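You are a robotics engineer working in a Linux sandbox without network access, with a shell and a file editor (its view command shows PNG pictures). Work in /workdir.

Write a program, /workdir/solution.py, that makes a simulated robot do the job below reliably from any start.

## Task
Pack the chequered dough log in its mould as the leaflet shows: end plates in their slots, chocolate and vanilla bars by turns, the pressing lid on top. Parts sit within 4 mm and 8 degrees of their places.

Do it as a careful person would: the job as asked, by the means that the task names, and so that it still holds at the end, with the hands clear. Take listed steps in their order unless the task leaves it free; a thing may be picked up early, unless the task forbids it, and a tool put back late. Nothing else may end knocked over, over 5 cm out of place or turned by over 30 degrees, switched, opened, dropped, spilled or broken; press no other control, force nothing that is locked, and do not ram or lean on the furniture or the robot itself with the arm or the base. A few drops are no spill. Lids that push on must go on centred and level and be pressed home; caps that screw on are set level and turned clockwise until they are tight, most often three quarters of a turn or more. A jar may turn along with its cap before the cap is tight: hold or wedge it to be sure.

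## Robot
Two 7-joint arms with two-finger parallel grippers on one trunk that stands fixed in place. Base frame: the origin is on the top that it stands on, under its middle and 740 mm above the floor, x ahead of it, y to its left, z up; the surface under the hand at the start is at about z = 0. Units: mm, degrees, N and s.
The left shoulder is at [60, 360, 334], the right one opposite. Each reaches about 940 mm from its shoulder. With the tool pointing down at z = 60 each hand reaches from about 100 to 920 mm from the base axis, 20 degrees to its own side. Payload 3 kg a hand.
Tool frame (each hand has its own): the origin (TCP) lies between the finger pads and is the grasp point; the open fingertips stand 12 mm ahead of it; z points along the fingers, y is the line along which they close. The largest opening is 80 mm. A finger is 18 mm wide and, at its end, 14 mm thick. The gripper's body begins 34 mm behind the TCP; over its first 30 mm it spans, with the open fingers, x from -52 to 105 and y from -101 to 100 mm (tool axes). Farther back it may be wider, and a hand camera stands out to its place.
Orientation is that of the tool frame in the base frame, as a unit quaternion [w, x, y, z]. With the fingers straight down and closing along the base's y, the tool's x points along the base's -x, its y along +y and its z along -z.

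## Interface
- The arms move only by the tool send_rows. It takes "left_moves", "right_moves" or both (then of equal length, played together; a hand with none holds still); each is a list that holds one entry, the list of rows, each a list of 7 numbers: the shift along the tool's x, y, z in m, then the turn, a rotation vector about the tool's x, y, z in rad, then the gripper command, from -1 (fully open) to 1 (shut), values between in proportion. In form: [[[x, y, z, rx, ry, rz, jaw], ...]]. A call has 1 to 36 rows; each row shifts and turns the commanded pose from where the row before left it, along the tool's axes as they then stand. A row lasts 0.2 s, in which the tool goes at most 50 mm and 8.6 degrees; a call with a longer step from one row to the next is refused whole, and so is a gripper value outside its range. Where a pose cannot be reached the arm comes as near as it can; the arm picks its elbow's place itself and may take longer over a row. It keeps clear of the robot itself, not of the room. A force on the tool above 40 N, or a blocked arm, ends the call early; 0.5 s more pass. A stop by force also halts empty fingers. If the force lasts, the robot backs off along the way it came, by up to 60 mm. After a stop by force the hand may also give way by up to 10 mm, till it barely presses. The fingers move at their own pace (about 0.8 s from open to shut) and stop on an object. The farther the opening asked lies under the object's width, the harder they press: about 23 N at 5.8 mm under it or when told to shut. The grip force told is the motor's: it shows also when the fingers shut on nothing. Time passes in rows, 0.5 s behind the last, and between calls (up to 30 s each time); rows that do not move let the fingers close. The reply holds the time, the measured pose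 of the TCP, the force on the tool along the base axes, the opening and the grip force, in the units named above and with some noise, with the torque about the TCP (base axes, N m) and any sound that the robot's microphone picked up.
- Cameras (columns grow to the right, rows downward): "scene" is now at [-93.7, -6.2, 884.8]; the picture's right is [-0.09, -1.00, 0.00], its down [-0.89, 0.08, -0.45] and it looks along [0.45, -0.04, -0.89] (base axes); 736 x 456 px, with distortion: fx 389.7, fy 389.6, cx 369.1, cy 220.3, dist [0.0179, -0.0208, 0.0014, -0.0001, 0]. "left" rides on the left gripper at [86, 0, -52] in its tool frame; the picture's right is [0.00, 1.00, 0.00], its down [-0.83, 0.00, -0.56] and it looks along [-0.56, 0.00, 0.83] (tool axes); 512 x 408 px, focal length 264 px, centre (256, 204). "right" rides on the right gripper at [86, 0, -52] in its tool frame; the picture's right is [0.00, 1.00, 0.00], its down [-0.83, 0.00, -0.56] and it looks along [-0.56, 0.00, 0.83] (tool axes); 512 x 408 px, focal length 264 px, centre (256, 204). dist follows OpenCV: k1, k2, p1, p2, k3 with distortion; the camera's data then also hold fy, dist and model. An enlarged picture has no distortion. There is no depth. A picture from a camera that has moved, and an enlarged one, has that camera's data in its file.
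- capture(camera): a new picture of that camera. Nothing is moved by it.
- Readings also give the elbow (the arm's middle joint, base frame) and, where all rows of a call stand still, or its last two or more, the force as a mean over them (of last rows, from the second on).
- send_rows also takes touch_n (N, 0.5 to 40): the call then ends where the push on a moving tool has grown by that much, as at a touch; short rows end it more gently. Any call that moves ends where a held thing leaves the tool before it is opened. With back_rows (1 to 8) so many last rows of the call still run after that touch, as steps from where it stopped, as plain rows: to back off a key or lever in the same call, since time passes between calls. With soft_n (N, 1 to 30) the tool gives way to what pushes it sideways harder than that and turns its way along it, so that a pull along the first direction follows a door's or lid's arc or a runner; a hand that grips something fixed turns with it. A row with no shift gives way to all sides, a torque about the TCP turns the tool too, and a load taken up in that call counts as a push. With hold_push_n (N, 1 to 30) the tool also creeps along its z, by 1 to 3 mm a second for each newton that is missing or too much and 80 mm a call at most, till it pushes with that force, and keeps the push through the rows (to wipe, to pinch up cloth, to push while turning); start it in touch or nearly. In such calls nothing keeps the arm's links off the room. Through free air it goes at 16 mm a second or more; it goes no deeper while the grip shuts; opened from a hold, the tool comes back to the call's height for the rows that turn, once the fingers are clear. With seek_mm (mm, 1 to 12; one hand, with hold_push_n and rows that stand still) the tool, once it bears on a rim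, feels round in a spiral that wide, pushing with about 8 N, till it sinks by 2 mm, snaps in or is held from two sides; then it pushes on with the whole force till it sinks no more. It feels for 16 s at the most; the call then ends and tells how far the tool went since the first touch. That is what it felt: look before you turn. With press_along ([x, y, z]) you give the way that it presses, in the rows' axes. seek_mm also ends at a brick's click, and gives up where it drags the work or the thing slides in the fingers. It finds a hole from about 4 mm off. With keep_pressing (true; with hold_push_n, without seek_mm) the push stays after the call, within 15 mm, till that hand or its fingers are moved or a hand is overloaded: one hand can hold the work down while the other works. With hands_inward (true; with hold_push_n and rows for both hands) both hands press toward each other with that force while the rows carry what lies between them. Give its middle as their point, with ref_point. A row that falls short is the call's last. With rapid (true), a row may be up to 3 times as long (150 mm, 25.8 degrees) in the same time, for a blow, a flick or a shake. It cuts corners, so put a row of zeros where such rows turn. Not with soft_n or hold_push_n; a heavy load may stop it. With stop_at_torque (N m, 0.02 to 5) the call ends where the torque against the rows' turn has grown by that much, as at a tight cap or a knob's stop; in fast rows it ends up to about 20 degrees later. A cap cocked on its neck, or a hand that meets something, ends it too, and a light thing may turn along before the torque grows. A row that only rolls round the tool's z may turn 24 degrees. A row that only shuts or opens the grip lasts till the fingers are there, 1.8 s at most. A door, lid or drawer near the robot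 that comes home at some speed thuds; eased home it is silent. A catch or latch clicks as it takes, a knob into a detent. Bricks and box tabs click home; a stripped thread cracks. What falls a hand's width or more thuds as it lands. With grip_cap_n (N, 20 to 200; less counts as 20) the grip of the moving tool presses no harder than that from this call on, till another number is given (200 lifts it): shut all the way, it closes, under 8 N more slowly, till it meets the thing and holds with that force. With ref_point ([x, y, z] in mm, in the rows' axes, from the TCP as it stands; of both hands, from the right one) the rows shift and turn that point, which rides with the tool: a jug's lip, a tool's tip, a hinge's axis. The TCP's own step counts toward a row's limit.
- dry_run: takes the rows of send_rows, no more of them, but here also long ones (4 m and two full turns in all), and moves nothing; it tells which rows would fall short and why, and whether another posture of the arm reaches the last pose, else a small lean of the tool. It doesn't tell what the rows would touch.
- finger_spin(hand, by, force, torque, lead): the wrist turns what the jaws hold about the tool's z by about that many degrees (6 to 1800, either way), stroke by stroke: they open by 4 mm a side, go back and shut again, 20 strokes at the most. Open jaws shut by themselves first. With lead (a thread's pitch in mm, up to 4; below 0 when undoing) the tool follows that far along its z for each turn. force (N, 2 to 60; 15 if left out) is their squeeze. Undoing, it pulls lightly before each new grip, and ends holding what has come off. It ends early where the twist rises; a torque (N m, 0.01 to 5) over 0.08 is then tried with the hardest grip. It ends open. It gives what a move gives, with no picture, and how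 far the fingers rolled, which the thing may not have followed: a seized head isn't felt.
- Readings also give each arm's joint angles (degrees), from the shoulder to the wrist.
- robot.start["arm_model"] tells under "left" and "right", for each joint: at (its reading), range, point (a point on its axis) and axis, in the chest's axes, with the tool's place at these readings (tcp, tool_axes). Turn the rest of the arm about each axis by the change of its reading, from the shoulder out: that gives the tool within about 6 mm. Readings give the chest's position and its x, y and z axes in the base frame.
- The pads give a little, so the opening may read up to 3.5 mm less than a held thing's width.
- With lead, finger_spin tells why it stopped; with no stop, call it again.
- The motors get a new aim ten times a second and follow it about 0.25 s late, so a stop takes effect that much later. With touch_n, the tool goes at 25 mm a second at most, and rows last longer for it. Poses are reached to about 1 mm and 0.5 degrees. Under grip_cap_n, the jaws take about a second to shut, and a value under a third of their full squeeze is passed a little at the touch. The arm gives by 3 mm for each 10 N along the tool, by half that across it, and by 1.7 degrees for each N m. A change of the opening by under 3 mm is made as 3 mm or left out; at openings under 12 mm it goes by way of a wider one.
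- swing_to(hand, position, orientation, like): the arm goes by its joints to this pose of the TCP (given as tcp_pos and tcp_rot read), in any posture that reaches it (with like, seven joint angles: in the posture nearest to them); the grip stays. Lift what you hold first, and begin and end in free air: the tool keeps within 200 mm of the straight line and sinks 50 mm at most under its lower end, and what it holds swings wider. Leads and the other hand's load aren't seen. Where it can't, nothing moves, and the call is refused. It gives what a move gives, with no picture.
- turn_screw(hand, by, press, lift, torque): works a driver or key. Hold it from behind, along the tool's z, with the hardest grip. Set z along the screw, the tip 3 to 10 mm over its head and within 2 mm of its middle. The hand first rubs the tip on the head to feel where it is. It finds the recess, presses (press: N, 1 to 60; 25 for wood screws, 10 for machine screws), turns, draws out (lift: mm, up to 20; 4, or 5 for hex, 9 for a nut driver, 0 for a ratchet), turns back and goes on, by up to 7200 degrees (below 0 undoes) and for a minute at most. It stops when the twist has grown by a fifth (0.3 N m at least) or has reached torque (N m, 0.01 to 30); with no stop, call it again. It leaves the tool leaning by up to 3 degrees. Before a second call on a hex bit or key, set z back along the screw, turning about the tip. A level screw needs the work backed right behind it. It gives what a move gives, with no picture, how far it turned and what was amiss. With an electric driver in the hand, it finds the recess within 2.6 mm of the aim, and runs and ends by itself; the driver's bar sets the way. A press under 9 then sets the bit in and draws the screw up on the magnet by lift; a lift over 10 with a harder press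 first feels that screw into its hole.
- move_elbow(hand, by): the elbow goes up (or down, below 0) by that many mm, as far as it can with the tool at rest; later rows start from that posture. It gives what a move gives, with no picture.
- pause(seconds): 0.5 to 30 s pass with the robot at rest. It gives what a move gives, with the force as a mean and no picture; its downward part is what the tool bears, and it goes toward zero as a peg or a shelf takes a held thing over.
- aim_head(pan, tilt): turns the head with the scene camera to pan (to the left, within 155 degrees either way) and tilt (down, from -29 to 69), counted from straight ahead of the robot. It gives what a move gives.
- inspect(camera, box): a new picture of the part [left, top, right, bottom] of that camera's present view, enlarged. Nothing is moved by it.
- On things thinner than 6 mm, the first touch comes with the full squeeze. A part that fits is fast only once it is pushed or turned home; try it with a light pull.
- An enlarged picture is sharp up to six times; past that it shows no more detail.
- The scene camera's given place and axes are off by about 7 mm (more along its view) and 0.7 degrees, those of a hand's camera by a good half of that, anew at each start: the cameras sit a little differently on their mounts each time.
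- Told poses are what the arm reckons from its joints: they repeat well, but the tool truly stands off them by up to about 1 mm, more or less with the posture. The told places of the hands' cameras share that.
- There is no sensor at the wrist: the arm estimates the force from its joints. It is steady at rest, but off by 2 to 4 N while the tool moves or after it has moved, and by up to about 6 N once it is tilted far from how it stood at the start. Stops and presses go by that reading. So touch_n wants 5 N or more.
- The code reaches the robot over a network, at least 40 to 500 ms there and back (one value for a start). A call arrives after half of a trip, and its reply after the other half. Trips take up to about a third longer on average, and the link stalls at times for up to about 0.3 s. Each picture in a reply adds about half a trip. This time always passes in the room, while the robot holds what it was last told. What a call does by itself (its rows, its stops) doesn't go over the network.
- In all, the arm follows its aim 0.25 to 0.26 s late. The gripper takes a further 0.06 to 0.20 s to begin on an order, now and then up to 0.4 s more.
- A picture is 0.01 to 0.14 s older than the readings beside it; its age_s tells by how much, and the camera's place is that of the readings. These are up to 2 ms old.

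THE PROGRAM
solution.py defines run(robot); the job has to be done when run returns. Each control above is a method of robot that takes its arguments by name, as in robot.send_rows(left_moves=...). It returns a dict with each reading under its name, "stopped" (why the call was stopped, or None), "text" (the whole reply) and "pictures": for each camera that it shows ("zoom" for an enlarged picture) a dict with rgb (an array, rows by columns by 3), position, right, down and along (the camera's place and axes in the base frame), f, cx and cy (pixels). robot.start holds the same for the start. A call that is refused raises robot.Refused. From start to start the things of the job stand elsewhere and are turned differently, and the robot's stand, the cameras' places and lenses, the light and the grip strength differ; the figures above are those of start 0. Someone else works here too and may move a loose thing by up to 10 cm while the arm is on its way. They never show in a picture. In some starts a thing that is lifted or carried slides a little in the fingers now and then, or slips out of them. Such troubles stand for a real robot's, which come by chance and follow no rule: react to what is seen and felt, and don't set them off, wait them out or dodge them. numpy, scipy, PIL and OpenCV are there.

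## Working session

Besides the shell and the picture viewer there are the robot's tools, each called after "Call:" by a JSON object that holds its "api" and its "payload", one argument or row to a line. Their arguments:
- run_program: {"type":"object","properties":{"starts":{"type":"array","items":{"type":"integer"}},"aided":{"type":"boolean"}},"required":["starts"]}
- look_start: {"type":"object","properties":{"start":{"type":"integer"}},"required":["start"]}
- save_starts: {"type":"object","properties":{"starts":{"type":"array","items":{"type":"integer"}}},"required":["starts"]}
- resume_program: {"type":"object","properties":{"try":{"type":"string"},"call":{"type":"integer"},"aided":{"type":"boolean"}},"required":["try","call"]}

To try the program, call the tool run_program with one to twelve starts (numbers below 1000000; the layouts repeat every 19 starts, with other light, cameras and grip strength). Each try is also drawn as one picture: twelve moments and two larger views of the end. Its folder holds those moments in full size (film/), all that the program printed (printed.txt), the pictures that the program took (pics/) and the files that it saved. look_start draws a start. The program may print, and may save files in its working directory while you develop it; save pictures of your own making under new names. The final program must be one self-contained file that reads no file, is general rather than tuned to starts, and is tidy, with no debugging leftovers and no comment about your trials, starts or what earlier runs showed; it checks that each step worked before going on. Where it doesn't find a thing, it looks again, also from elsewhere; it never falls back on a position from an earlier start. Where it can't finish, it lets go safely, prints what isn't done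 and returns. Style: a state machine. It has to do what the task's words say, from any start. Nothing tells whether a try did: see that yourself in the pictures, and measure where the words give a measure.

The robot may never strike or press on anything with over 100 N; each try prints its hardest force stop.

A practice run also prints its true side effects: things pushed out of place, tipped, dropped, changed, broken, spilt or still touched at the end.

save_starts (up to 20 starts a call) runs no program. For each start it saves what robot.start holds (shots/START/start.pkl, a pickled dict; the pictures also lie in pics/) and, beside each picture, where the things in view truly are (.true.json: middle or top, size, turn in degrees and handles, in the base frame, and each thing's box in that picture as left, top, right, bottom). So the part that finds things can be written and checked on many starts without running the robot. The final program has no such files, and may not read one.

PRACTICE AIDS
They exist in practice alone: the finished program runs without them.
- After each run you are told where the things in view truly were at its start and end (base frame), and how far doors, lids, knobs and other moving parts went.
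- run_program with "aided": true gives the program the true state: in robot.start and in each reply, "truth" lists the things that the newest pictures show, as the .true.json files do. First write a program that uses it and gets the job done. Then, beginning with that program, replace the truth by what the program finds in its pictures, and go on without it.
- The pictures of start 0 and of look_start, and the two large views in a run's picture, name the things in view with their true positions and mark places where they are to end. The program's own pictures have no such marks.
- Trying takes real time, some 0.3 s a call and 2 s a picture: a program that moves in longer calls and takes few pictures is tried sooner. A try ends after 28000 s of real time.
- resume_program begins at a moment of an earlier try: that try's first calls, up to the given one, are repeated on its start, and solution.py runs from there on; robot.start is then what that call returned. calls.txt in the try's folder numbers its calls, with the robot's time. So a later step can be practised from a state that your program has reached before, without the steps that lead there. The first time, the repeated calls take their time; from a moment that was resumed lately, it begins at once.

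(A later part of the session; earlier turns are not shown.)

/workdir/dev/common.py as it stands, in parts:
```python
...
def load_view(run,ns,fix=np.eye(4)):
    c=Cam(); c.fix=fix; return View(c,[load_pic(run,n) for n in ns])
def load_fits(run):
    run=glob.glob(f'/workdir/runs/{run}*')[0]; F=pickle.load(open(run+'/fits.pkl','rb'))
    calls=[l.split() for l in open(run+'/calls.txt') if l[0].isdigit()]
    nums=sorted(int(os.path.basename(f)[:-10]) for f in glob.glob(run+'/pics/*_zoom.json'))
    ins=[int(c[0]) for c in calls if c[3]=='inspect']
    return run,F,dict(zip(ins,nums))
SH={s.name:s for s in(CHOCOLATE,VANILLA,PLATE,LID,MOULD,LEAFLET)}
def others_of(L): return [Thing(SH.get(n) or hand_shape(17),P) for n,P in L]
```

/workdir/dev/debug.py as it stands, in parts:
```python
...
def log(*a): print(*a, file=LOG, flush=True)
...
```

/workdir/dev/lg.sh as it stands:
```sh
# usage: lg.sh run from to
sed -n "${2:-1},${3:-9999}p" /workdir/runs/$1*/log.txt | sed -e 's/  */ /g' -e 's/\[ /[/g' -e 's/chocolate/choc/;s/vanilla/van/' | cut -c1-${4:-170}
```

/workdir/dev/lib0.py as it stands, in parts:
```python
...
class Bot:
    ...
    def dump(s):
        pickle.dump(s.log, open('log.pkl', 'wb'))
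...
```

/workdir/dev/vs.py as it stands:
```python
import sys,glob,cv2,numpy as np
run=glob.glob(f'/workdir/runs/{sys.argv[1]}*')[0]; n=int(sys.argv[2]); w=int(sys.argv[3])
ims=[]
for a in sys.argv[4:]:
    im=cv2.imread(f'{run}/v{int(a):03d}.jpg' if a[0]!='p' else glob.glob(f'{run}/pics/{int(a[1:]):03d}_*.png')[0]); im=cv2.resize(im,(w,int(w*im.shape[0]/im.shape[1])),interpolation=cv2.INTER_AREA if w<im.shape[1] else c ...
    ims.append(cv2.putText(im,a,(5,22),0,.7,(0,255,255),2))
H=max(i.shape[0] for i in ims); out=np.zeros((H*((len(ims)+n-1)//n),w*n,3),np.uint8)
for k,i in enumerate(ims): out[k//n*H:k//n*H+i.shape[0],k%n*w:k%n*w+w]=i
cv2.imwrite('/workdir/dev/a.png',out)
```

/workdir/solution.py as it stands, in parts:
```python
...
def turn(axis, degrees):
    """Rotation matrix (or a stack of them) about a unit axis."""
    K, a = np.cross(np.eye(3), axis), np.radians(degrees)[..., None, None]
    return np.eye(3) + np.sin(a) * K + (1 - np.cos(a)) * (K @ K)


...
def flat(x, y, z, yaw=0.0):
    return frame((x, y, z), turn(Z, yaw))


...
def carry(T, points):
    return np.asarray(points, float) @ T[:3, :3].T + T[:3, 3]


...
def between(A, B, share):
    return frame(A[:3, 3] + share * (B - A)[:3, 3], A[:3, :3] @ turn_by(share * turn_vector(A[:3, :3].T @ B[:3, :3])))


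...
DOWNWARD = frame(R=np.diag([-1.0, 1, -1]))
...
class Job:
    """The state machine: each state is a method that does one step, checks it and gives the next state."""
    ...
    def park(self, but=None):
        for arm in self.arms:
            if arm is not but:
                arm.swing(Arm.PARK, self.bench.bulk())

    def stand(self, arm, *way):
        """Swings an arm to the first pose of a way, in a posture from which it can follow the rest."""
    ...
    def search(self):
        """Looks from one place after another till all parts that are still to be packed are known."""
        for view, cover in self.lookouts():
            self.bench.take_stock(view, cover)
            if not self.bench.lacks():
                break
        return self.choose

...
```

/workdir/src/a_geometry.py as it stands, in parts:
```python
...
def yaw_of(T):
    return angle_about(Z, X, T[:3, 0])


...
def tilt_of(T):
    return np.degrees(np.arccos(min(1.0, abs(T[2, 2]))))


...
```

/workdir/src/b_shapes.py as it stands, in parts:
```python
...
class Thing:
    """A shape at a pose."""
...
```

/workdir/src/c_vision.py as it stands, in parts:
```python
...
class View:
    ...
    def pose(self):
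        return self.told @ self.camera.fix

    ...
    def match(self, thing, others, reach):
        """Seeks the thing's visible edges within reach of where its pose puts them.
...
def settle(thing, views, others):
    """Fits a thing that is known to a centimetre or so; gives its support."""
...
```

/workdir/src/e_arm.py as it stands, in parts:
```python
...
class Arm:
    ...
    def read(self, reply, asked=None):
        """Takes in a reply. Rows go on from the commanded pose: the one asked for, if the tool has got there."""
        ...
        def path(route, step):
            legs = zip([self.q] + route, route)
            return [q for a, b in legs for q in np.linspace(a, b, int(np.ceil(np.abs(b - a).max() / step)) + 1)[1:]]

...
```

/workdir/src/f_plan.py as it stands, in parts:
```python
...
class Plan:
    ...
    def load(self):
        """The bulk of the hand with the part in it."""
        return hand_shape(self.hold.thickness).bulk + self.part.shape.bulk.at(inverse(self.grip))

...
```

```bash
cd /workdir && sh dev/lg.sh 021_start1 517 580; echo; sh dev/lg.sh 021_start1 609 640; echo; sh dev/lg.sh 021_start3 1 45
```

```text
 plan ('right', array([319.9, -421. , 19.7]), array([0. , 0. , 14.5, 31.3, -0. , 177.3]), 28, 0)
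approach #426 t=539 cpu=113 bar 2 of layer 3
 #429 swing right [69. -70. -77. 145. -57. 99. -147.] off 2.8
 #430 r to [386.5 -459.3 212. ] off [0. 0. 0.2] [-0. -0.1 -0.1] F [-0.4, 1.6, -0.2] w 0.0 26.6
 #431 r to [386.5 -459.3 212.1] off [0. 0. 0.] [-0. -0.1 -0.1] F [-0.4, 1.5, -0.2] w 28.2 0.0
 v432 settle van bar 0.75 at [316.8 -418.8 8.4] moved [-3. 2.3 -11.3 0.2 0.2 0.7] err [-5.2 3.2 -10.6] -0.6 tilt 0.6/0 
 dry every row is in reach
 #434 r to [332.7 -418.4 65. ] off [0.7 0.2 0.5] [-0.3 -0.1 -0.1] F [-1.6, 1.0, -0.6] w 28.2 0.0
 v435 settle van bar 1.00 at [322.2 -421.8 18.7] moved [5.2 -3.2 10.3 -0.3 -0.8 0.3] err [0.2 0.2 -0.3] -0.3 tilt 0.3/0 
 dry every row is in reach
 #437 r to [337.3 -421.1 75.5] off [0.3 0.3 0. ] [0.1 -0. -0.4] F [-1.8, -0.3, -1.1] w 28.2 0.1
 v438 settle van bar 1.00 at [322.7 -421.9 19.4] moved [0.5 -0.1 0.7 -0. -0.1 0. ] err [0.7 0.1 0.4] -0.3 tilt 0.4/0 
 dry every row is in reach
grasp #439 t=551 cpu=115 bar 2 of layer 3
 #440 r to [330.6 -421.5 56.5] off [0.1 0.1 -0.3] [0.1 0.2 -0.4] F [-1.6, 1.8, 0.2] w 28.2 0.2
 #441 r to [322.6 -421.9 33.9] off [0.2 0.1 0.5] [0. 0.2 0.2] F [-2.2, 1.7, 0.3] w 28.2 0.1
 #442 r to [322.6 -421.8 34. ] off [0. 0.1 0.3] [0. -0.3 0. ] F [-2.5, 1.5, 0.4] w 17.6 1.9
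 #443 r to [322.6 -421.8 54.3] off [0.4 -0.4 0.4] [0. -0.1 0. ] F [-1.5, 0.7, -2.7] w 17.6 1.5
 #444 r to [322.6 -421.8 146.4] off [0. -0.2 0.4] [0.1 -0.2 -0. ] F [-2.6, 2.1, -0.8] w 17.6 1.8
 v445 settle_held van bar 1.00 at [322.8 -421.9 131. ] moved [0.2 0.1 -0.4 0.1 0.5 0.4] err [0.8 0.1 0. ] 0.1 tilt 0.2/0 
bring #445 t=557 cpu=115 bar 2 of layer 3
 #446 r to [370.5 -48.8 146.4] off [-0.1 0.2 -1.2] [-0.5 -0.1 0. ] F [-2.5, 0.5, -0.1] w 17.0 0.1
 #447 r to [370.5 -48.8 132.4] off [-0.1 0. -1. ] [0.1 -0. 0.2] F [-1.4, 1.5, -1.2] w 17.0 0.1
 v448 settle_held van bar 0.40 at [370.9 -79.3 122.7] moved [30.1 0.2 6.1 -0.1 -12.2 0.4] err [-18.1 -29.3 75.7] 0.7 tilt 12.1/0 
 !! Setback('the van bar is not in the fingers')
recover #448 t=563 cpu=116 bar 2 of layer 3
 #449 r to [370.6 -57.6 200. ] off [-0.1 -0.5 -1. ] [0. 0. 0.] F [-2.8, 0.4, -0.5] w 17.0 0.0
put_back #449 t=566 cpu=116 bar 2 of layer 3
 #450 r to [322.6 -421.8 146.6] off [0. -0.3 -0. ] [0.2 -0.1 0.1] F [-3.1, 1.9, -1.0] w 17.0 0.1
 #451 r to [322.7 -421.8 59.3] off [-0.2 -0. 0. ] [-0. -0. 0.] F [-0.9, 1.6, 0.0] w 17.0 0.1
 #452 r to [322.7 -421.8 59.3] off [-0.2 -0.1 0. ] [-0. 0. 0.] F [-0.9, 1.7, 0.1] w 28.2 0.0
 #453 r to [322.6 -421.8 84.3] off [-0.3 0.3 0.1] [-0. 0. 0.] F [-1.7, 0.2, -0.7] w 28.2 0.0
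 #454 r to [322.5 -421.7 152. ] off [-0.1 0.4 0.4] [0. -0.1 0. ] F [-2.0, 0.9, -1.5] w 28.2 0.1
search #454 t=578 cpu=116 bar 2 of layer 3
 v463 settle van bar 0.93 at [252.4 -281.7 19. ] moved [0.2 0.9 -0. 0.5 -0. -1.7] err [-3.6 2.3 -0. ] -0.7 tilt 0.5/90 
 v463 settle choc bar 0.55 at [220.8 240.9 19. ] moved [-4. -1.4 0. -0. 0. -1.6] err [0.8 1.9 1. ] 2.4 tilt 0.0/17 
 v463 settle choc bar 0.74 at [293. -63.4 19. ] moved [0.5 2. 0. 0. -0. 1.8] err [-59. -12.4 -10. ] -0.2 tilt 0.0/0 
 v463 settle choc bar 0.56 at [223.8 -334.1 19. ] moved [2.8 1.3 -0. -0. -0. -1.4] err [-128.2 -283.1 -10. ] -3.4 tilt 0.0/0 
 v463 settle choc bar 0.36 at [288.1 -658.1 19. ] moved [0.7 -0.6 -0. -0. -0. 2.7] err [-63.9 -607.1 -10. ] 40.7 tilt 0.1/0 
 v463 settle choc bar 0.58 at [576.6 230.1 19. ] moved [1.6 -0.3 0. -0. -0. -4.5] err [187.6 280.1 -10. ] -78.5 tilt 0.0/0 
 v463 settle choc bar 0.48 at [204.8 181.8 17.9] moved [-6.2 -1. -1.1 -0.1 -10. 1.8] err [-15.2 -57.2 -0.1] -18.2 tilt 10.0/17 
 #466 swing right [-2. -42. 27. 154. 20. 67. 101.] off 0.2
 v470 settle pressing lid 0.91 at [445.9 -263. 27.9] moved [3. 1.6 0.2 -0. 0.6 -0.3] err [0.9 1. -0.1] -0.1 tilt 0.1/0 
 v470 settle van bar 1.00 at [257.1 -282. 19.5] moved [-4.2 -2. 0.5 -0.5 -0.5 0.5] err [1.1 2. 0.5] -0.2 tilt 0.6/90 
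 v470 settle choc bar 0.27 at [338.6 -639.6 9. ] moved [-23.2 1.4 -10. 0. 0. 2.8] err [-13.4 -588.6 -20. ] -7.2 tilt 0.0/0 
 #476 swing left [-2. -42. 27. 154. 20. 67. 101.] off 0.2
 v480 settle choc bar 0.50 at [215.5 244.5 8.9] moved [1.1 2.3 -10.1 -0. 0.4 2. ] err [-4.5 5.5 -9.1] -2.0 tilt 0.4/17 
 v480 settle choc bar 0.42 at [582.5 236. 19.1] moved [0.2 -1.1 0.1 0. -0.3 -0.3] err [193.5 286. -9.9] -74.3 tilt 0.3/0 
 v480 settle choc bar 0.70 at [314.6 103. 29.2] moved [1.4 1.1 10.2 0.1 -0.1 -1.8] err [-37.4 154. 0.2] 84.2 tilt 0.1/0 
 #485 swing right [-5. -38. 1. 154. 1. 63. -94.] off 0.3
 v489 settle van bar 0.97 at [258.8 -287.8 27.5] moved [-4.3 4.2 8.1 -0.2 2.7 -0.1] err [2.8 -3.8 8.5] -0.3 tilt 2.2/90 
 v489 settle choc bar 0.35 at [302.7 -79.7 19. ] moved [-1.8 -0.5 -0. -0. -0. 1.3] err [-49.3 -28.7 -10. ] 7.3 tilt 0.0/0 
 v489 settle choc bar 0.41 at [530.5 -52.4 19. ] moved [-2.1 2.8 -0. 0. -0. -1.4] err [141.5 -2.4 -10. ] 4.6 tilt 0.0/0 
 #493 swing left [-5. -38. 1. 154. 1. 63. -94.] off 0.1
 v497 settle choc bar 0.87 at [219.3 243.7 20.8] moved [-0.6 -1.2 1.8 -0.1 2.1 0.8] err [-0.7 4.7 2.8] -3.2 tilt 2.1/17 
choose #497 t=633 cpu=136 bar 2 of layer 3
 plan ('left', array([258.8, -287.8, 27.5]), array([0. , 0. , 13.5, 0. , 0. , 0. ]), 28, 0)
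approach #497 t=633 cpu=136 bar 2 of layer 3
 #499 swing left [62. 33. 17. 89. -13. 59. -126.] off 0.5
 #500 l to [230.2 -317.8 229.3] off [0.3 -1. 0.5] [0. -0. -0.1] F [1.6, 0.9, 0.2] w 0.0 24.4
 #501 l to [230.3 -318.1 229.5] off [0.2 -0.6 0.2] [0. -0. -0.1] F [1.5, 0.9, 0.2] w 28.2 0.1
 v502 settle van bar 0.68 at [254.8 -281.9 18.4] moved [6.7 -3.1 -8.9 0.2 -1.2 -0.5] err [-1.2 2.1 -0.6] -0.8 tilt 1.0/90 
 dry every row is in reach
 #504 l to [253.9 -281.5 76.9] off [0.6 -1.1 -0.2] [-0.3 0.1 0.2] F [-0.4, 0.5, 1.5] w 28.2 0.0

 plan ('right', array([219.3, 243.7, 20.8]), array([0. , 0. , 14. , -15.7, 0. , 179.3]), 28, 0)
approach #526 t=669 cpu=138 bar 3 of layer 3
 #532 swing right [8. 40. 69. 112. -43. 52. -188.] off 0.5
 #533 r to [263.9 229.3 223.5] off [-0.1 0.1 0.2] [-0. 0. -0.2] F [-2.9, 0.7, -0.3] w 0.0 26.7
 #534 r to [263.9 229.3 223.6] off [-0.1 0.1 0. ] [-0. 0. -0.1] F [-2.8, 0.7, -0.3] w 28.2 0.1
 v535 settle choc bar 0.53 at [218.4 241. 19.7] moved [-2.3 1.6 -1.2 0.7 10.2 5.2] err [-1.6 2. 1.7] 2.1 tilt 12.4/17 
 v535 settle choc bar 0.55 at [218.1 240.2 18. ] moved [1.5 3.9 -1. 0.7 10.2 5.9] err [-1.9 1.2 -0. ] 2.0 tilt 10.3/17 
 v535 settle choc bar 0.49 at [330.3 339.3 19.7] moved [-2.9 -1.8 0.7 -0.2 10.1 -2.3] err [110.3 100.3 1.7] 65.6 tilt 10.1/17 
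choose #535 t=683 cpu=140 bar 3 of layer 3
search #535 t=683 cpu=140 bar 3 of layer 3
 v545 settle choc bar 0.57 at [220.9 241. 19. ] moved [2. -4.5 -0. -0.1 0. -9.6] err [0.9 2. 1. ] 2.4 tilt 0.1/17 
 v545 settle choc bar 0.68 at [292.3 -60.6 20.9] moved [10.6 1.6 1.9 0.2 -10. -1.7] err [-59.7 -9.6 -8.1] 4.2 tilt 10.0/0 
 v545 settle choc bar 0.52 at [223.8 -333.1 19. ] moved [3.9 1.4 0. 0. 0. -1.5] err [-128.2 -282.1 -10. ] -3.5 tilt 0.0/0 
 v545 settle choc bar 0.51 at [582.3 231.4 17.7] moved [7.4 -0.6 -1.3 -0.3 10. -3.9] err [193.3 281.4 -11.3] -77.9 tilt 10.0/0 
 v545 settle choc bar 0.53 at [205.2 188.6 19. ] moved [0.6 -1.2 0. -0. -0. -1.4] err [-14.8 -50.4 1. ] -21.4 tilt 0.0/17 
 v545 settle choc bar 0.47 at [228.7 -251.3 19. ] moved [-5.5 3.1 0. -0. 0. -1.5] err [-123.3 -200.3 -10. ] -3.5 tilt 0.0/0 
 v545 settle choc bar 0.36 at [369.4 -600.1 19. ] moved [-2.6 9.9 0. 0. -0. -4.4] err [17.4 -549.1 -10. ] 85.6 tilt 0.0/0 
 v545 settle choc bar 0.38 at [300.2 -619.2 18.1] moved [-5.2 13.8 -0.9 0.8 -10. -9. ] err [-51.8 -568.2 -10.9] -83.1 tilt 10.0/0 
 #548 swing right [-2. -42. 27. 154. 20. 67. 101.] off 0.3
 v552 settle choc bar 0.35 at [342.8 -616.1 19.1] moved [0.6 1.3 0.1 -0.7 -10. 8.4] err [-9.2 -565.1 -9.9] -1.4 tilt 10.0/0 
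 #558 swing left [-2. -42. 27. 154. 20. 67. 101.] off 0.2
 v562 settle choc bar 0.48 at [215.3 244.6 8.9] moved [1.3 2.5 -10.1 -0. 0.5 2.1] err [-4.7 5.6 -9.1] -1.9 tilt 0.5/17 
 v562 settle choc bar 0.67 at [313.9 102.9 19.1] moved [2. 1.2 0.1 0.1 -0.1 -1.8] err [-38.1 153.9 -9.9] 84.2 tilt 0.1/0 
 v562 settle choc bar 0.47 at [582.7 236.1 19. ] moved [0.5 -1.1 -0. 0. -0. -0.2] err [193.7 286.1 -10. ] -74.2 tilt 0.0/0 
 #567 swing right [-5. -38. 1. 154. 1. 63. -94.] off 0.1
 v571 settle choc bar 0.42 at [530.6 -52.7 19. ] moved [-2.4 2.7 -0. 0. -0. -1.4] err [141.6 -2.7 -10. ] 4.6 tilt 0.0/0 
 #575 swing left [-5. -38. 1. 154. 1. 63. -94.] off 0.2
 v579 settle choc bar 0.86 at [219.5 243.5 20.8] moved [-0.9 -1.4 1.8 -0.1 2.3 0.8] err [-0.5 4.5 2.8] -3.2 tilt 2.3/17 
choose #579 t=739 cpu=159 bar 3 of layer 3
 plan ('right', array([219.5, 243.5, 20.8]), array([0. , 0. , 14. , -15.7, 0. , 179.3]), 28, 0)
approach #579 t=739 cpu=159 bar 3 of layer 3
 #585 swing right [8. 41. 69. 112. -43. 53. -188.] off 0.3

get_bearings #0 t=0 cpu=1 None
 v9 settle mould 0.88 at [368.1 -165.7 0.1] moved [4.3 1.9 0.1 0. 0. -0.5] 
 v9 settle leaflet 0.47 at [538.3 -228.6 6.5] moved [-5. -9.9 6.5 -0. -0. 1.4] 
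 v9 settle leaflet 0.34 at [545.7 -222.3 -25. ] moved [1.4 25.8 -25. 0. -0. -3.8] 
 v9 settle leaflet 0.41 at [599.1 -254.1 -10. ] moved [-7.5 9.3 -10. -0. -0. -3.5] 
 v9 settle leaflet 0.35 at [472.3 -198.8 8. ] moved [-3.9 -8.3 8. 0. 0. -0.4] 
 v9 settle leaflet 0.38 at [374.6 -490.5 10. ] moved [-8.9 -6.4 10. -0. 0. 2.7] 
 v9 settle leaflet 0.28 at [428.7 -487.9 0.2] moved [4.5 -6. 0.2 -0. 0. 2.2] 
 v9 settle leaflet 0.30 at [464.6 -197.9 2.5] moved [5. 3.1 2.5 -0. -0. 2.4] 
 #11 swing right [-39. -65. 72. 154. 63. 75. 66.] off 1.0
 #12 r to [368.1 -165.7 220. ] off [-0.1 0.1 0.2] [0. 0. 0.1] F [0.0, 0.1, 2.3] w 80.0 0.0
 #14 r to [368.1 -165.7 160. ] off [-0.4 -0. -0.5] [0.1 -0.2 0.2] F [0.0, 0.5, 2.3] w 80.0 0.1
 #16 r to [368.1 -165.7 170. ] off [0.1 0. 1. ] [-0.1 0.1 -0.1] F [0.5, -0.6, -0.3] w 80.0 0.1
 v13 settle mould 0.25 at [367.3 -164.9 3.2] moved [0.8 0.8 3.1 -0. -0. 2.9] err [-2.7 -14.9 3.2] 2.5 tilt 0.0/0 
 v13 correct_camera mould 0.47 at [369.6 -161.6 0. ] moved [3.2 -2.5 0. 0. -0. -2.8] err [-0.4 -11.6 0. ] -0.3 tilt 0.0/0 [-4.5 1.8 4.5 -0.2 -0.1 -0.1]
 !! Setback('the right camera does not show the mould where it was')
recover #17 t=24 cpu=7 None
get_bearings #17 t=24 cpu=7 None
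 v25 settle mould 0.88 at [368.1 -165.7 0.1] moved [4.3 1.9 0.1 0. 0. -0.5] 
 v25 settle leaflet 0.47 at [538.5 -228.6 6.5] moved [-5.1 -9.7 6.5 -0. -0. 1.4] 
 v25 settle leaflet 0.34 at [547.9 -222.1 -26.8] moved [1.2 28. -26.8 0. -0. -3.8] 
 v25 settle leaflet 0.48 at [586.6 -247.8 -0.5] moved [-14.3 -2.9 -0.5 -0. -0. -3.5] 
 v25 settle leaflet 0.36 at [500.9 -217.7 -13.4] moved [-6.4 6.5 -13.4 0. -0. -0.7] 
 v25 settle leaflet 0.31 at [471.5 -199. 9.1] moved [-3.4 -8.9 9.1 0. 0. -0.1] 
 v25 settle leaflet 0.34 at [431.4 -199.1 7.8] moved [-5.2 -6.5 7.8 -0. -0. -0.2] 
 v25 settle leaflet 0.41 at [375.7 -491.5 9.1] moved [-8. -5.1 9.1 -0. -0. 2.2] 
 v25 settle leaflet 0.31 at [431.9 -489.5 -4.6] moved [4.8 -2.5 -4.6 0. -0. 1.7] 
 v25 settle leaflet 0.31 at [464.8 -195.6 3.3] moved [2.9 2.3 3.3 0. -0. 1.3] 
 #27 swing right [-39. -65. 72. 154. 63. 75. 66.] off 1.0
 #28 r to [368.1 -165.7 220. ] off [-0.3 -0.2 0.4] [-0.3 -0. -0. ] F [-1.4, 0.8, 1.2] w 80.0 0.0
 #30 r to [368.1 -165.7 160. ] off [0.2 1. -0.7] [0.1 -0.2 0.3] F [0.3, -0.5, 0.7] w 80.0 0.1
 #32 r to [368.1 -165.7 170. ] off [0. 0.3 0.3] [0.1 0.2 -0.1] F [-0.5, 0.2, 1.1] w 80.0 0.1
 v29 settle mould 0.90 at [369.6 -149.1 -0.3] moved [16.6 -1.4 -0.4 -0. -0. 0.2] err [-0.4 0.9 -0.3] -0.3 tilt 0.0/0 
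 v29 correct_camera mould 0.91 at [369.7 -149.2 -0. ] moved [-0.1 -0.1 0. -0. -0. -0.3] err [-0.3 0.8 -0. ] -0.6 tilt 0.0/0 [-4.3 1.8 4.4 -0.2 -0.3 0.1]
 #38 swing left [100. 21. -44. 115. 19. 51. -34.] off 1.1
 #39 l to [369.7 -149.2 220. ] off [0.2 0.1 -0.1] [-0.2 0.1 -0. ] F [-1.0, 2.0, -0.5] w 80.0 0.1
 #41 l to [369.7 -149.2 160. ] off [-0.2 0.1 0.3] [-0.2 -0.2 0.3] F [-1.1, 1.3, 2.2] w 80.0 0.0
 #43 l to [369.7 -149.2 170. ] off [0.1 -0.4 0.3] [-0.3 -0.2 0.1] F [-0.9, -0.2, -0.5] w 80.0 0.2
 v40 settle mould 0.38 at [368.7 -148.8 -9.4] moved [0.4 1. -9.4 0. 0. 0.7] err [-1.3 1.2 -9.4] 0.1 tilt 0.0/0 
 v40 correct_camera mould 0.92 at [370.3 -148.6 -0. ] moved [0.2 -1.6 0. -0. 0. 0.4] err [0.3 1.4 -0. ] 0.5 tilt 0.0/0 [-1.1 8.2 5. -0.1 0. -0.3]
 v25 correct_camera mould 0.55 at [370.3 -148.6 -0. ] moved [0. -0. -0. 0. 0. -0.] err [0.3 1.4 -0. ] 0.5 tilt 0.0/0 [2.5 0.6 -0.6 0. -0.4 -0.8]
 v25 settle end plate 0.70 at [488. -480.4 51. ] moved [-0.1 2.1 0. 0.1 0. -5. ] err [10. -16.4 0. ] 0.0 tilt 0.1/0 
 v25 settle end plate 0.93 at [422.1 -477.5 51. ] moved [2.3 -2.4 -0. -0.2 0.1 -4.2] err [4.1 -12.5 -0. ] 0.8 tilt 0.2/0 
 v25 settle van bar 0.91 at [255.5 -309.4 19. ] moved [-0.6 4.5 0. 0.1 0.1 -2.4] err [0.5 -13.4 1. ] 4.6 tilt 0.1/9 
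 v25 settle van bar 0.97 at [307.7 -398. 19. ] moved [-1.3 2. -0. -0. -0. 1.8] err [1.7 -12. -0. ] 0.8 tilt 0.0/0 
```

```bash
cd /workdir && cat > dev/q1.py <<'E'

import re
np.set_printoptions(precision=0, suppress=True, linewidth=200)
def run(robot):
    job = Job(robot); job.park(); out = []
    L = job.arms[1]
    def probe(arm, start, goal):
        way = [between(start, goal, s) for s in np.arange(1, 35) / 34]
        rows = arm.rows([start] + way)
        t = robot.dry_run(**{f'{arm.name}_moves': [rows]})['text']
        m = re.search(r'\(row (\d+): ([^;]*)', t)
        if not m: return None, ''
        return ([start] + way)[max(int(m[1]) - 2, 0)], m[1] + ' ' + m[2][-12:]
    for yaw in (0, 45, 90, 135, 180, -45, -90, -135):
        try: job.stand(L, flat(330, -200, 330, yaw) @ DOWNWARD)
        except Setback: print('no', yaw); continue
        for z in (30, 130, 250):
            res = []
            for a in (0, 30, 60, 90):
                d = turn(Z, a) @ X
                P, why = probe(L, flat(*(np.array([60, -360, z]) + 300 * d), yaw) @ DOWNWARD, flat(*(np.array([60, -360, z]) + 96 * d), yaw) @ DOWNWARD)
                if P is not None:
                    gap = np.linalg.norm((carry(P, L.HAND_ENDS) - (60, -360, 0))[:, :2], axis=1).min()
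                    res.append(f'{np.linalg.norm(P[:2, 3] - (60, -360)):.0f}/{gap:.0f} {why[:2] if "body" in why else why}')
            print(yaw, z, res)
E
cat src/*.py dev/q1.py > solution.py
```

```text
(no output)
```

Call:
{"api": "run_program", "payload": {
  "starts": [0],
  "aided": true
}}

```text
start 0: the program ran to its end; ended at 44 s after 116 calls; force stops 0; side effects: none; picture: runs/022_start0/film.png
truly, at the start (base frame, mm): chocolate dough bar middle [262.0, 254.0, 19.0], turned -74.0 degrees; vanilla dough bar middle [292.0, -94.0, 19.0], turned -18.0 degrees; chocolate dough bar middle [319.0, 328.0, 19.0], turned -94.0 degrees; vanilla dough bar middle [274.0, -172.0, 19.0], turned -4.0 degrees; chocolate dough bar middle [372.0, 232.0, 19.0], turned -180.0 degrees; vanilla dough bar middle [271.0, -226.0, 19.0], turned -4.0 degrees; chocolate dough bar middle [419.0, 321.0, 19.0], turned -94.0 degrees; vanilla dough bar middle [259.0, -312.0, 19.0], turned 88.0 degrees; chocolate dough bar middle [488.0, 198.0, 18.0], turned 99.0 degrees; end plate middle [379.0, -261.0, 51.0], turned -94.0 degrees; end plate middle [439.0, -265.0, 51.0], turned -94.0 degrees; pressing lid middle [418.0, -175.0, 28.0], turned 167.0 degrees; leaflet middle [656.0, 74.0, 133.0], turned -91.0 degrees; dough bar board middle [369.0, 324.0, 5.0], turned -94.0 degrees; log mould middle [370.0, 50.0, 43.0], turned -90.0 degrees; mould parts board middle [342.0, -203.0, 12.0], turned -94.0 degrees
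truly, at the end (base frame, mm): chocolate dough bar middle [262.0, 254.0, 19.0], turned -74.0 degrees; vanilla dough bar middle [292.0, -94.0, 19.0], turned -18.0 degrees; chocolate dough bar middle [319.0, 328.0, 19.0], turned -94.0 degrees; vanilla dough bar middle [274.0, -172.0, 19.0], turned -4.0 degrees; chocolate dough bar middle [372.0, 232.0, 19.0], turned -180.0 degrees; vanilla dough bar middle [271.0, -226.0, 19.0], turned -4.0 degrees; chocolate dough bar middle [419.0, 321.0, 19.0], turned -94.0 degrees; vanilla dough bar middle [259.0, -312.0, 19.0], turned 88.0 degrees; chocolate dough bar middle [488.0, 198.0, 18.0], turned 99.0 degrees; end plate middle [379.0, -261.0, 51.0], turned -94.0 degrees; end plate middle [439.0, -265.0, 51.0], turned -94.0 degrees; pressing lid middle [418.0, -175.0, 28.0], turned 167.0 degrees; mould parts board middle [342.0, -203.0, 12.0], turned -94.0 degrees; log mould middle [370.0, 50.0, 43.0], turned -90.0 degrees; chocolate dough log middle [255.0, -526.0, 42.0], turned -90.0 degrees; barrel cap middle [360.0, -510.0, 13.0], turned -90.0 degrees
0 30 ['216/111 16', '198/119 19', '198/120 19', '300/196 1 ']
0 130 ['180/75 22 he other arm', '150/79 27 he other arm', '168/94 24 he other arm', '192/88 20 he other arm']
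0 250 ['180/75 22 he other arm', '192/114 20 he other arm', '186/109 21 he other arm', '258/154 9 he other arm']
45 30 ['192/139 20 he other arm', '210/112 17 he other arm', '210/112 17', '300/238 1 ']
45 130 ['216/160 16 he other arm', '210/112 17 he other arm', '174/77 23 he other arm', '300/238 1 he shoulder)']
45 250 ['168/120 24 he other arm', '174/77 23 he other arm', '234/135 13 he other arm', '300/238 1 ']
90 30 ['204/100 18', '198/120 19', '198/119 19', '300/195 1 ']
90 130 ['174/70 23 he other arm', '162/89 25', '168/93 24 he other arm', '192/87 20 he other arm']
90 250 ['174/70 23 he other arm', '186/109 21 he other arm', '204/125 18 he other arm', '258/153 9 he other arm']
135 30 ['174/125 23', '204/107 18', '204/107 18', '300/238 1 ']
135 130 ['162/115 25 he other arm', '174/78 23 he other arm', '168/73 24 he other arm', '192/139 20 he other arm']
135 250 ['156/110 26 he other arm', '174/78 23 he other arm', '222/124 15 he other arm', '228/171 14 he other arm']
180 30 ['156/156 26', '156/138 26', '198/120 19', '300/196 1 ']
180 130 ['168/168 24 he other arm', '132/120 30', '168/94 24 he other arm', '192/88 20 he other arm']
180 250 ['126/126 31 he other arm', '138/125 29 he other arm', '186/109 21 he other arm', '246/142 11 he other arm']
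-45 30 ['168/120 24', '204/107 18', '204/107 18', '300/238 1 ']
-45 130 ['168/120 24 he other arm', '174/78 23 he other arm', '168/73 24 he other arm', '300/238 1 ']
-45 250 ['156/110 26 he other arm', '174/78 23 he other arm', '234/136 13 he other arm', '216/160 16 he other arm']
-90 30 ['210/106 17', '192/114 20', '156/138 26', '300/300 1 ']
-90 130 ['174/70 23 he other arm', '168/94 24', '168/147 24 he other arm', '192/192 20 he other arm']
-90 250 ['174/70 23 he other arm', '192/114 20 he other arm', '192/166 20 he other arm', '204/204 18 he other arm']
-135 30 ['168/120 24', '162/162 25', '162/162 25', '300/238 1 ']
-135 130 ['168/120 24 he other arm', '132/132 30 he other arm', '168/168 24 he other arm', '300/238 1 ']
-135 250 ['150/106 27 he other arm', '144/144 28 he other arm', '180/180 22 he other arm', '210/155 17 he other arm']
```

```bash
cd /workdir && cat > dev/h0.py <<'E'
# collects logged fits with their truth into dev/cases.pkl
exec(open('/workdir/dev/common.py').read())
import re
cases=[]
for r in sys.argv[1:]:
  for d in sorted(glob.glob(f'runs/{r}*')):
    run,F,M=load_fits(os.path.basename(d))
    lines=[l for l in open(run+'/log.txt') if re.match(r'\s+v\d+ ',l)]
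    assert len(lines)==len(F)
    for l,(n,name,sh,first,last,fix,oth) in zip(lines,F):
        m=re.search(r'err \[([^\]]*)\] (\S+) tilt \S+/(\S+)',l)
        if not m or name!='settle' or sh=='mould': continue
        e=np.array(m[1].split(),float); ns=[M[n]]
        if n-1 in M and n-2 in M and n-3 in M: ns=[M[k] for k in range(n-3,n+1)]
        cases.append(dict(run=run,n=n,ns=ns,sh=sh,first=first,last=last,fix=fix,oth=oth,true=last[:3,3]-e,yaw=yaw_of(last)-float(m[2]),tilt=float(m[3]),share=float(l.split(' at ')[0].split()[-1])))
pickle.dump(cases,open('dev/cases.pkl','wb')); print(len(cases))
E
python dev/h0.py 020 021
cat > dev/h1.py <<'E'
exec(open('/workdir/dev/common.py').read())
np.set_printoptions(precision=1)
C=pickle.load(open('dev/cases.pkl','rb')); R=collections.defaultdict(list); v=None; seen=set(); t0=time.time()
for c in C:
    if np.linalg.norm((c['last'][:3,3]-c['true'])[:2])>25 or (len(sys.argv)>1 and sys.argv[1] not in c['sh']): continue
    if v is None or key!=(c['run'],c['n']):
        key=c['run'],c['n']; v=load_view(c['run'],c['ns'],c['fix']); v.camera.corrected=True
    d=np.linalg.norm(v.pose[:3,3]-c['true']); kind='near' if d<200 else 'far' if d<500 else 'scene'
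    k=(c['run'],kind,c['sh'],*np.round(c['true']).tolist(),*np.round(v.pose[:3,3]/20).tolist())
    if k in seen or ('021_start3' in c['run'] and kind=='scene'): continue
    seen.add(k)
    t=Thing(SH[c['sh']],c['first']); s=settle(t,[v],others_of(c['oth'])); e=t.pose[:3,3]-c['true']; tilt=c['tilt'] if c['tilt']<45 else abs(90-c['tilt'])
    ey=(yaw_of(t.pose)-c['yaw']+90)%180-90
    R[c['sh'],kind].append((np.linalg.norm(e[:2]),e[2],abs(tilt_of(t.pose)-tilt),abs(ey),s))
    lim={'near':2.5,'far':4,'scene':7}[kind]
    if np.linalg.norm(e)>lim or s<.7 or (kind!='scene' and abs(tilt_of(t.pose)-tilt)>4): print(c['run'][-11:],c['n'],c['sh'][:4],kind,round(s,2),e,round(ey,1),round(tilt_of(t.pose),1),c['tilt'],c['true'].round(),round(getattr(t,'swell',0),2))
for k,r in sorted(R.items()):
    r=np.array(r); print(k,len(r),'xy %.1f z %.1f±%.1f tilt %.1f yaw %.1f share %.2f'%(r[:,0].mean(),r[:,1].mean(),r[:,1].std(),r[:,2].mean(),r[:,3].mean(),r[:,4].mean()))
print(time.time()-t0)
E
python dev/h1.py
```

```text
838
/020_start4 9 choc scene 0.63 [-1.8 -6.4  1. ] 1.6 0.2 12.0 [485. 327.  18.] 0
/020_start4 44 vani far 0.64 [ 1.5  4.4 13. ] -1.5 0.6 11.0 [ 228. -329.   17.] 0
/020_start4 54 choc far 0.83 [ 5.9  5.4 -9.6] -1.6 0.4 12.0 [485. 327.  18.] 0
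/020_start4 63 choc scene 0.68 [-3.9 14.  -8.9] -0.9 9.7 8.0 [223. 182.  18.] 0
/020_start4 63 choc scene 0.97 [ 8.1 26.1 -9.6] -9.4 0.2 12.0 [485. 327.  18.] 0
/020_start4 63 vani far 0.95 [-2.6  2.5 -7.2] 3.5 0.4 11.0 [ 228. -329.   17.] 0
/020_start4 131 choc far 0.52 [ -4.7  15.7 -10.1] -0.8 10.4 12.0 [485. 327.  18.] 0
/020_start4 137 choc far 0.75 [ 0.6 -0.1 11.8] -0.2 0.6 12.0 [485. 327.  18.] 0
/020_start4 166 vani far 0.95 [ -5.3   2.8 -11.5] 0.0 0.6 0.0 [ 253. -107.   19.] 0
/020_start4 200 choc far 0.81 [ 2.4  2.9 -8.6] -0.3 9.9 8.0 [223. 182.  18.] 0
/020_start4 234 vani far 0.84 [  4.6  -3.5 -11.3] -0.7 0.5 0.0 [ 281. -175.   19.] 0
/020_start4 304 vani far 0.8 [  3.9  -3.7 -11.5] -0.4 0.6 0.0 [ 286. -229.   19.] 0
/020_start4 369 vani far 0.77 [ -3.6  -2.7 -10.1] -0.7 8.1 11.0 [ 228. -329.   17.] 0
/020_start4 401 choc far 0.8 [-3.1 -3.1 12.3] -0.9 9.0 12.0 [485. 327.  18.] 0
/020_start6 36 choc scene 0.0 [-0. -6. -0.] 0.0 0.0 0.0 [309. 243.  19.] 0
/020_start6 36 choc scene 0.0 [ 0. -7.  0.] -4.0 0.0 0.0 [253. 272.  19.] 0
/020_start6 36 choc scene 0.6 [-0.8  2.2 -0. ] 0.5 0.0 0.0 [476. 239.  19.] 0
/020_start6 68 end  near 0.83 [ 0.9 -2.6 -0. ] 0.6 0.3 0.0 [ 460. -363.   51.] 0
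/020_start6 71 end  near 0.79 [ 0.7 -2.6  0. ] 0.5 0.2 0.0 [ 460. -363.   51.] 0
/020_start6 159 vani far 0.9 [  3.9  -1.8 -11.8] 0.8 0.6 0.0 [ 276. -248.   19.] 0
/020_start6 223 vani far 0.89 [  3.5  -2.3 -11.5] 0.7 0.5 0.0 [ 282. -300.   19.] 0
/020_start6 290 vani far 0.91 [ -3.8   3.7 -11.4] 0.4 0.7 0.0 [ 255. -352.   19.] 0
/020_start6 358 vani far 0.92 [  0.5  -2.6 -10.6] 0.4 1.0 0.0 [ 294. -407.   19.] 0
/020_start6 386 choc scene 1.0 [ 6.4 -6.6  1.1] -0.9 0.9 0.0 [358. 248.  19.] 0
/020_start6 386 vani scene 0.94 [ 5.6 -4.7  0. ] -0.4 0.0 0.0 [ 294. -407.   19.] 0
/020_start6 490 pres scene 0.9 [ 6.6 -5.2  0. ] -0.0 0.4 0.0 [ 402. -253.   28.] 0
/020_start6 527 pres scene 0.91 [ 1.2 -2.  10. ] 0.1 0.2 0.0 [ 402. -252.   28.] 0
/020_start6 556 pres scene 0.91 [ 6.4 -5.4  0. ] 0.2 0.4 0.0 [ 403. -254.   28.] 0
/021_start0 9 vani scene 0.69 [  3.3  -4.1 -10. ] -1.3 0.3 0.0 [ 274. -172.   19.] 0
/021_start0 9 vani scene 0.7 [-1.7 -0.8  0. ] 0.0 0.0 0.0 [ 271. -226.   19.] 0
/021_start0 65 vani far 0.92 [-2.2 -2.1 -8.3] 0.3 0.7 0.0 [ 274. -172.   19.] 0
/021_start0 68 end  near 0.87 [-0.8 -4.1  0. ] 0.0 0.5 0.0 [ 379. -261.   51.] 0
/021_start0 126 vani far 0.85 [ -6.1   4.1 -19.9] 0.3 0.9 0.0 [ 274. -172.   19.] 0
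/021_start0 141 vani far 0.82 [  2.5   1.7 -11.5] 0.0 0.6 0.0 [ 271. -226.   19.] 0
/021_start1 10 choc scene 0.6 [0.9 1.9 1. ] 2.5 0.1 17.0 [220. 239.  18.] 0
/021_start1 10 pres scene 0.92 [-9.5  4.8 10. ] -0.5 0.5 0.0 [ 445. -265.   28.] 0
/021_start1 45 end  far 0.81 [-1.6  6.   0. ] 0.9 0.5 0.0 [ 471. -376.   51.] 0
/021_start1 55 choc far 0.52 [-0.5  3.8  0.8] -2.0 0.7 17.0 [220. 239.  18.] 0
/021_start1 64 vani far 0.98 [-4.1  7.  -9.2] 0.1 6.8 9.0 [ 261. -195.   18.] 0
/021_start1 64 choc scene 0.0 [0.3 1.4 1.1] -0.7 0.1 0.0 [303. 222.  19.] 0
/021_start1 64 choc scene 0.64 [1.3 1.9 0.5] -2.4 0.5 0.0 [471. 280.  19.] 0
/021_start1 64 vani far 0.92 [ -0.1   2.6 -11.2] -0.2 0.7 0.0 [ 322. -422.   19.] 0
/021_start1 72 vani scene 0.0 [-4.1  7.  -9.2] 0.1 6.8 9.0 [ 261. -195.   18.] 0
/021_start1 72 vani scene 1.0 [-7.1  5.9 -0. ] -5.7 0.3 0.0 [ 305. -285.   19.] 0
/021_start1 72 vani scene 0.64 [ -9.8 -19.9 -11.2] -0.8 0.7 0.0 [ 302. -339.   19.] 0
/021_start1 72 pres scene 0.93 [-8.2  3.5  0. ] 0.5 0.1 0.0 [ 445. -265.   28.] 0
/021_start1 72 vani scene 0.93 [-9.4  3.  -0.1] -1.9 0.1 0.0 [ 322. -422.   19.] 0
/021_start1 72 choc far 0.86 [-0.5  3.6  2.7] -3.6 1.7 17.0 [220. 239.  18.] 0
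/021_start1 180 vani far 0.87 [ -2.    4.1 -10.9] -0.3 0.6 0.0 [ 305. -285.   19.] 0
/021_start1 258 choc far 0.99 [-2.2  3.   1.7] -0.1 0.6 0.0 [365. 269.  19.] 0
/021_start1 306 vani far 0.66 [-1.1  1.1 -0.3] -0.4 1.2 0.0 [ 302. -339.   19.] 0
/021_start1 337 choc far 0.76 [-3.8  5.4  1.4] 1.0 8.4 17.0 [220. 239.  18.] 0
/021_start1 368 vani far 0.92 [-2.6  0.1 -9.5] -0.6 7.0 9.0 [ 261. -195.   18.] 0
/021_start1 432 vani far 0.75 [ -5.2   3.2 -10.6] -0.6 0.6 0.0 [ 322. -422.   19.] 0
/021_start1 489 vani far 0.97 [ 2.8 -3.8  8.5] -0.3 2.2 90.0 [ 256. -284.   19.] 0
/021_start1 502 vani far 0.68 [-1.2  2.1 -0.6] -0.8 1.0 90.0 [ 256. -284.   19.] 0
/021_start1 535 choc far 0.53 [-1.6  2.   1.7] 2.1 12.4 17.0 [220. 239.  18.] 0
/021_start3 60 end  far 0.9 [-0.4 -9.9 -0. ] -0.5 0.1 0.0 [ 478. -464.   51.] 0
/021_start3 60 end  far 0.93 [-2.8 -4.9 -0. ] -0.1 0.3 0.0 [ 418. -465.   51.] 0
/021_start3 60 vani far 0.95 [-1.3 -1.2  2.2] -1.2 1.7 9.0 [ 255. -296.   18.] 0
/021_start3 70 choc far 0.87 [ 3.2 -5.1 10.5] 0.1 0.2 90.0 [204. 248.   9.] 0
/021_start3 87 choc far 0.99 [ 6.1  4.7 10.4] -0.9 2.6 90.0 [204. 248.   9.] 0
/021_start3 94 pres far 0.86 [-4.4  3.6  6.1] -1.1 1.5 0.0 [ 443. -354.   28.] 0
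/021_start3 110 end  near 0.96 [-1.2  3.   0. ] 0.0 0.8 0.0 [ 478. -464.   51.] 0
/021_start3 137 vani far 1.0 [ 2.7 -3.6  4.4] 0.5 9.6 9.0 [ 255. -296.   18.] 0
/021_start3 137 vani far 0.91 [-0.9  0.7 -1.1] -2.2 9.9 0.0 [ 308. -493.   19.] 0
/021_start3 140 end  near 0.82 [-0.8 -3.3  0. ] 0.1 0.2 0.0 [ 418. -465.   51.] 0
/021_start3 204 vani far 0.93 [0.7 3.4 3.6] 1.1 8.9 9.0 [ 255. -296.   18.] 0
/021_start3 238 choc far 0.97 [ 3.  -6.9 12.3] 0.8 6.0 90.0 [204. 248.   9.] 0
/021_start3 338 vani far 0.96 [ -8.2   1.6 -10.8] 0.1 1.4 0.0 [ 308. -493.   19.] 0
/021_start3 341 vani near 0.96 [-6.  -0.5 -0.2] 0.1 2.2 0.0 [ 308. -493.   19.] 0
/021_start3 344 vani near 0.97 [-4.4 -0.1 -0.1] 0.0 2.4 0.0 [ 308. -493.   19.] 0
/021_start3 416 vani far 0.92 [ -0.4  -3.3 -12.3] -0.2 0.6 0.0 [ 307. -440.   19.] 0
/021_start3 452 choc far 0.72 [-0.8  2.2  9.6] 0.5 16.5 90.0 [204. 248.   9.] 0
/021_start3 469 choc far 0.82 [-4.5 -5.8  8.8] -2.1 3.5 90.0 [204. 248.   9.] 0
/021_start3 486 choc far 0.71 [-3.7 -5.8 -2.1] -1.3 3.7 90.0 [204. 248.   9.] 0
/021_start3 592 choc far 0.88 [-0.7 -3.7  0.4] -1.9 6.8 90.0 [204. 248.   9.] 0
/021_start5 40 end  near 0.87 [-0.6  3.4  0. ] -0.1 0.7 0.0 [ 474. -241.   51.] 0
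/021_start5 69 vani far 0.57 [ 1.6  0.1 -0.7] -0.5 8.9 11.0 [ 221. -124.   19.] 0
/021_start5 72 end  near 0.87 [0.2 3.4 0. ] -0.4 0.6 0.0 [ 414. -250.   51.] 0
/021_start5 130 vani far 0.9 [-0.4  4.6 11.3] 0.1 9.3 11.0 [ 221. -124.   19.] 0
/021_start5 133 vani near 0.99 [-0.4  2.2  2.7] -0.2 7.6 11.0 [ 221. -124.   19.] 0
/021_start5 192 vani far 0.8 [  6.7  -0.2 -11.1] 0.0 0.6 0.0 [ 293. -186.   19.] 0
/021_start5 195 vani near 0.96 [ 5.   2.6 -0.3] 0.3 2.2 0.0 [ 293. -186.   19.] 0
/021_start5 198 vani near 0.96 [4.2 2.7 0.3] 0.2 2.6 0.0 [ 293. -186.   19.] 0
/021_start5 258 vani far 0.82 [  8.7  -0.1 -11.2] 0.4 0.6 0.0 [ 301. -239.   19.] 0
/021_start5 261 vani near 0.93 [ 5.   2.  -0.2] 0.2 2.4 0.0 [ 301. -239.   19.] 0
/021_start5 264 vani near 0.95 [4.2 2.  0.3] 0.1 2.6 0.0 [ 301. -239.   19.] 0
/021_start5 323 vani far 0.92 [  6.9  -0.6 -10.9] 0.4 1.2 0.0 [ 309. -291.   19.] 0
/021_start8 10 vani scene 0.61 [-0.1  1.4  0. ] -0.7 0.1 0.0 [ 300. -215.   19.] 0
/021_start8 10 pres scene 0.82 [  6.3  -2.2 -10. ] -0.4 0.2 0.0 [ 433. -260.   28.] 0
/021_start8 67 vani far 0.91 [ -5.2  -4.2 -10.1] -2.3 7.3 0.0 [ 266. -399.   19.] 0
/021_start8 127 vani far 0.61 [ -5.6   4.6 -10.7] -0.2 0.5 0.0 [ 292. -267.   19.] 0
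/021_start8 127 vani far 0.82 [-0.6  0.9 -0.4] -1.6 5.6 0.0 [ 266. -399.   19.] 0
/021_start8 130 vani near 0.97 [-2.8  1.1  0.5] -0.8 2.4 0.0 [ 292. -267.   19.] 0
/021_start8 188 vani far 0.7 [ -2.3   4.7 -10.9] -0.2 0.8 0.0 [ 284. -321.   19.] 0
/021_start8 260 vani far 0.78 [  9.1  -0.9 -12.2] -1.1 5.2 0.0 [ 266. -399.   19.] 0
/021_start8 260 pres far 0.8 [ 12.3   6.8 -11.2] -0.1 1.0 0.0 [ 433. -260.   28.] 0
/021_start8 263 vani near 0.97 [3.3 2.  0.6] -0.7 2.5 0.0 [ 266. -399.   19.] 0
/021_start8 266 vani near 0.98 [2.4 2.1 1.5] -0.7 2.6 0.0 [ 266. -399.   19.] 0
/021_start8 325 vani far 0.64 [0.2 1.3 0.3] -0.6 0.7 0.0 [ 300. -215.   19.] 0
/021_start8 325 pres far 0.85 [10.1 -4.  -6.6] 0.2 1.8 0.0 [ 433. -260.   28.] 0
/021_start8 349 vani scene 0.61 [-0.2  1.3  0. ] -0.1 0.1 0.0 [ 288. -215.   19.] 0
/021_start8 355 vani far 0.86 [ -3.8   4.2 -11.2] 0.1 0.6 0.0 [ 288. -215.   19.] 0
/021_start8 418 pres far 0.93 [ 1.4 -1.1 -3.7] 0.1 2.1 0.0 [ 433. -260.   28.] 0
/021_start9 9 pres scene 0.82 [  7.4  -2.3 -10. ] 0.1 0.1 0.0 [ 368. -159.   28.] 0
/021_start9 77 vani far 1.0 [-1.9 -3.4  2.1] 0.8 9.3 10.0 [ 181. -109.   19.] 0
/021_start9 206 vani far 0.82 [ -4.    2.7 -10.9] 0.7 0.6 0.0 [ 214. -310.   19.] 0
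/021_start9 273 vani far 0.91 [  1.5  -2.7 -11.1] 0.2 0.5 0.0 [ 232. -193.   19.] 0
/021_start9 282 pres scene 0.81 [  7.4  -3.4 -10. ] 0.2 0.1 0.0 [ 368. -158.   28.] 0
/021_start9 287 vani far 0.88 [  6.2  -3.4 -11.8] 0.3 0.5 0.0 [ 251. -232.   19.] 0
/021_start9 287 vani far 0.9 [-0.9 -0.5 -0.8] 0.4 9.1 0.0 [ 232. -193.   19.] 0
/021_start9 302 vani far 0.84 [ -4.2   2.4 -12. ] 0.6 1.5 0.0 [ 232. -193.   19.] 0
/021_start9 318 vani far 0.87 [ -8.3   2.8 -12.2] 0.8 1.0 0.0 [ 251. -232.   19.] 0
/021_start9 333 vani far 0.8 [  7.7  -4.2 -13.7] 0.4 0.6 0.0 [ 251. -232.   19.] 0
/021_start9 347 vani far 0.92 [ -1.9  -2.9 -12. ] -0.3 1.8 0.0 [ 232. -193.   19.] 0
/021_start9 361 vani far 0.88 [ -1.9  -2.9 -12.8] 0.6 1.1 0.0 [ 251. -232.   19.] 0
/021_start9 375 vani far 0.61 [-2.1 -0.1 -0.7] 0.1 0.6 0.0 [ 232. -193.   19.] 0
/021_start9 444 vani far 0.88 [ -5.7   2.9 -12.5] 0.6 1.2 0.0 [ 251. -232.   19.] 0
/021_start9 513 pres far 0.94 [ 1.3 -1.7 -4. ] 0.2 1.9 0.0 [ 368. -158.   28.] 0
('chocolate bar', 'far') 93 xy 2.0 z 1.2±3.4 tilt 1.6 yaw 0.6 share 0.95
('chocolate bar', 'near') 35 xy 1.0 z 0.3±0.4 tilt 0.5 yaw 0.5 share 0.98
('chocolate bar', 'scene') 45 xy 3.4 z -0.2±2.0 tilt 1.4 yaw 1.0 share 0.87
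('end plate', 'far') 30 xy 1.9 z -0.0±0.0 tilt 0.4 yaw 0.4 share 0.95
('end plate', 'near') 17 xy 2.1 z 0.0±0.0 tilt 0.4 yaw 0.3 share 0.86
('end plate', 'scene') 12 xy 2.6 z 0.0±0.0 tilt 0.2 yaw 0.4 share 0.81
('pressing lid', 'far') 36 xy 2.2 z -0.6±2.6 tilt 0.6 yaw 0.3 share 0.91
('pressing lid', 'near') 9 xy 0.8 z 0.0±0.4 tilt 0.3 yaw 0.3 share 0.95
('pressing lid', 'scene') 12 xy 6.2 z -0.6±6.5 tilt 0.2 yaw 0.3 share 0.86
('vanilla bar', 'far') 99 xy 3.1 z -3.7±6.2 tilt 1.3 yaw 0.5 share 0.91
('vanilla bar', 'near') 48 xy 1.8 z 0.7±0.7 tilt 1.2 yaw 0.5 share 0.98
('vanilla bar', 'scene') 31 xy 4.1 z -0.9±3.1 tilt 1.6 yaw 1.1 share 0.85
102.54720211029053
```

```bash
cd /workdir && python dev/vs.py 021_start5 2 760 192 195 40 72
```

```text
(no output)
```

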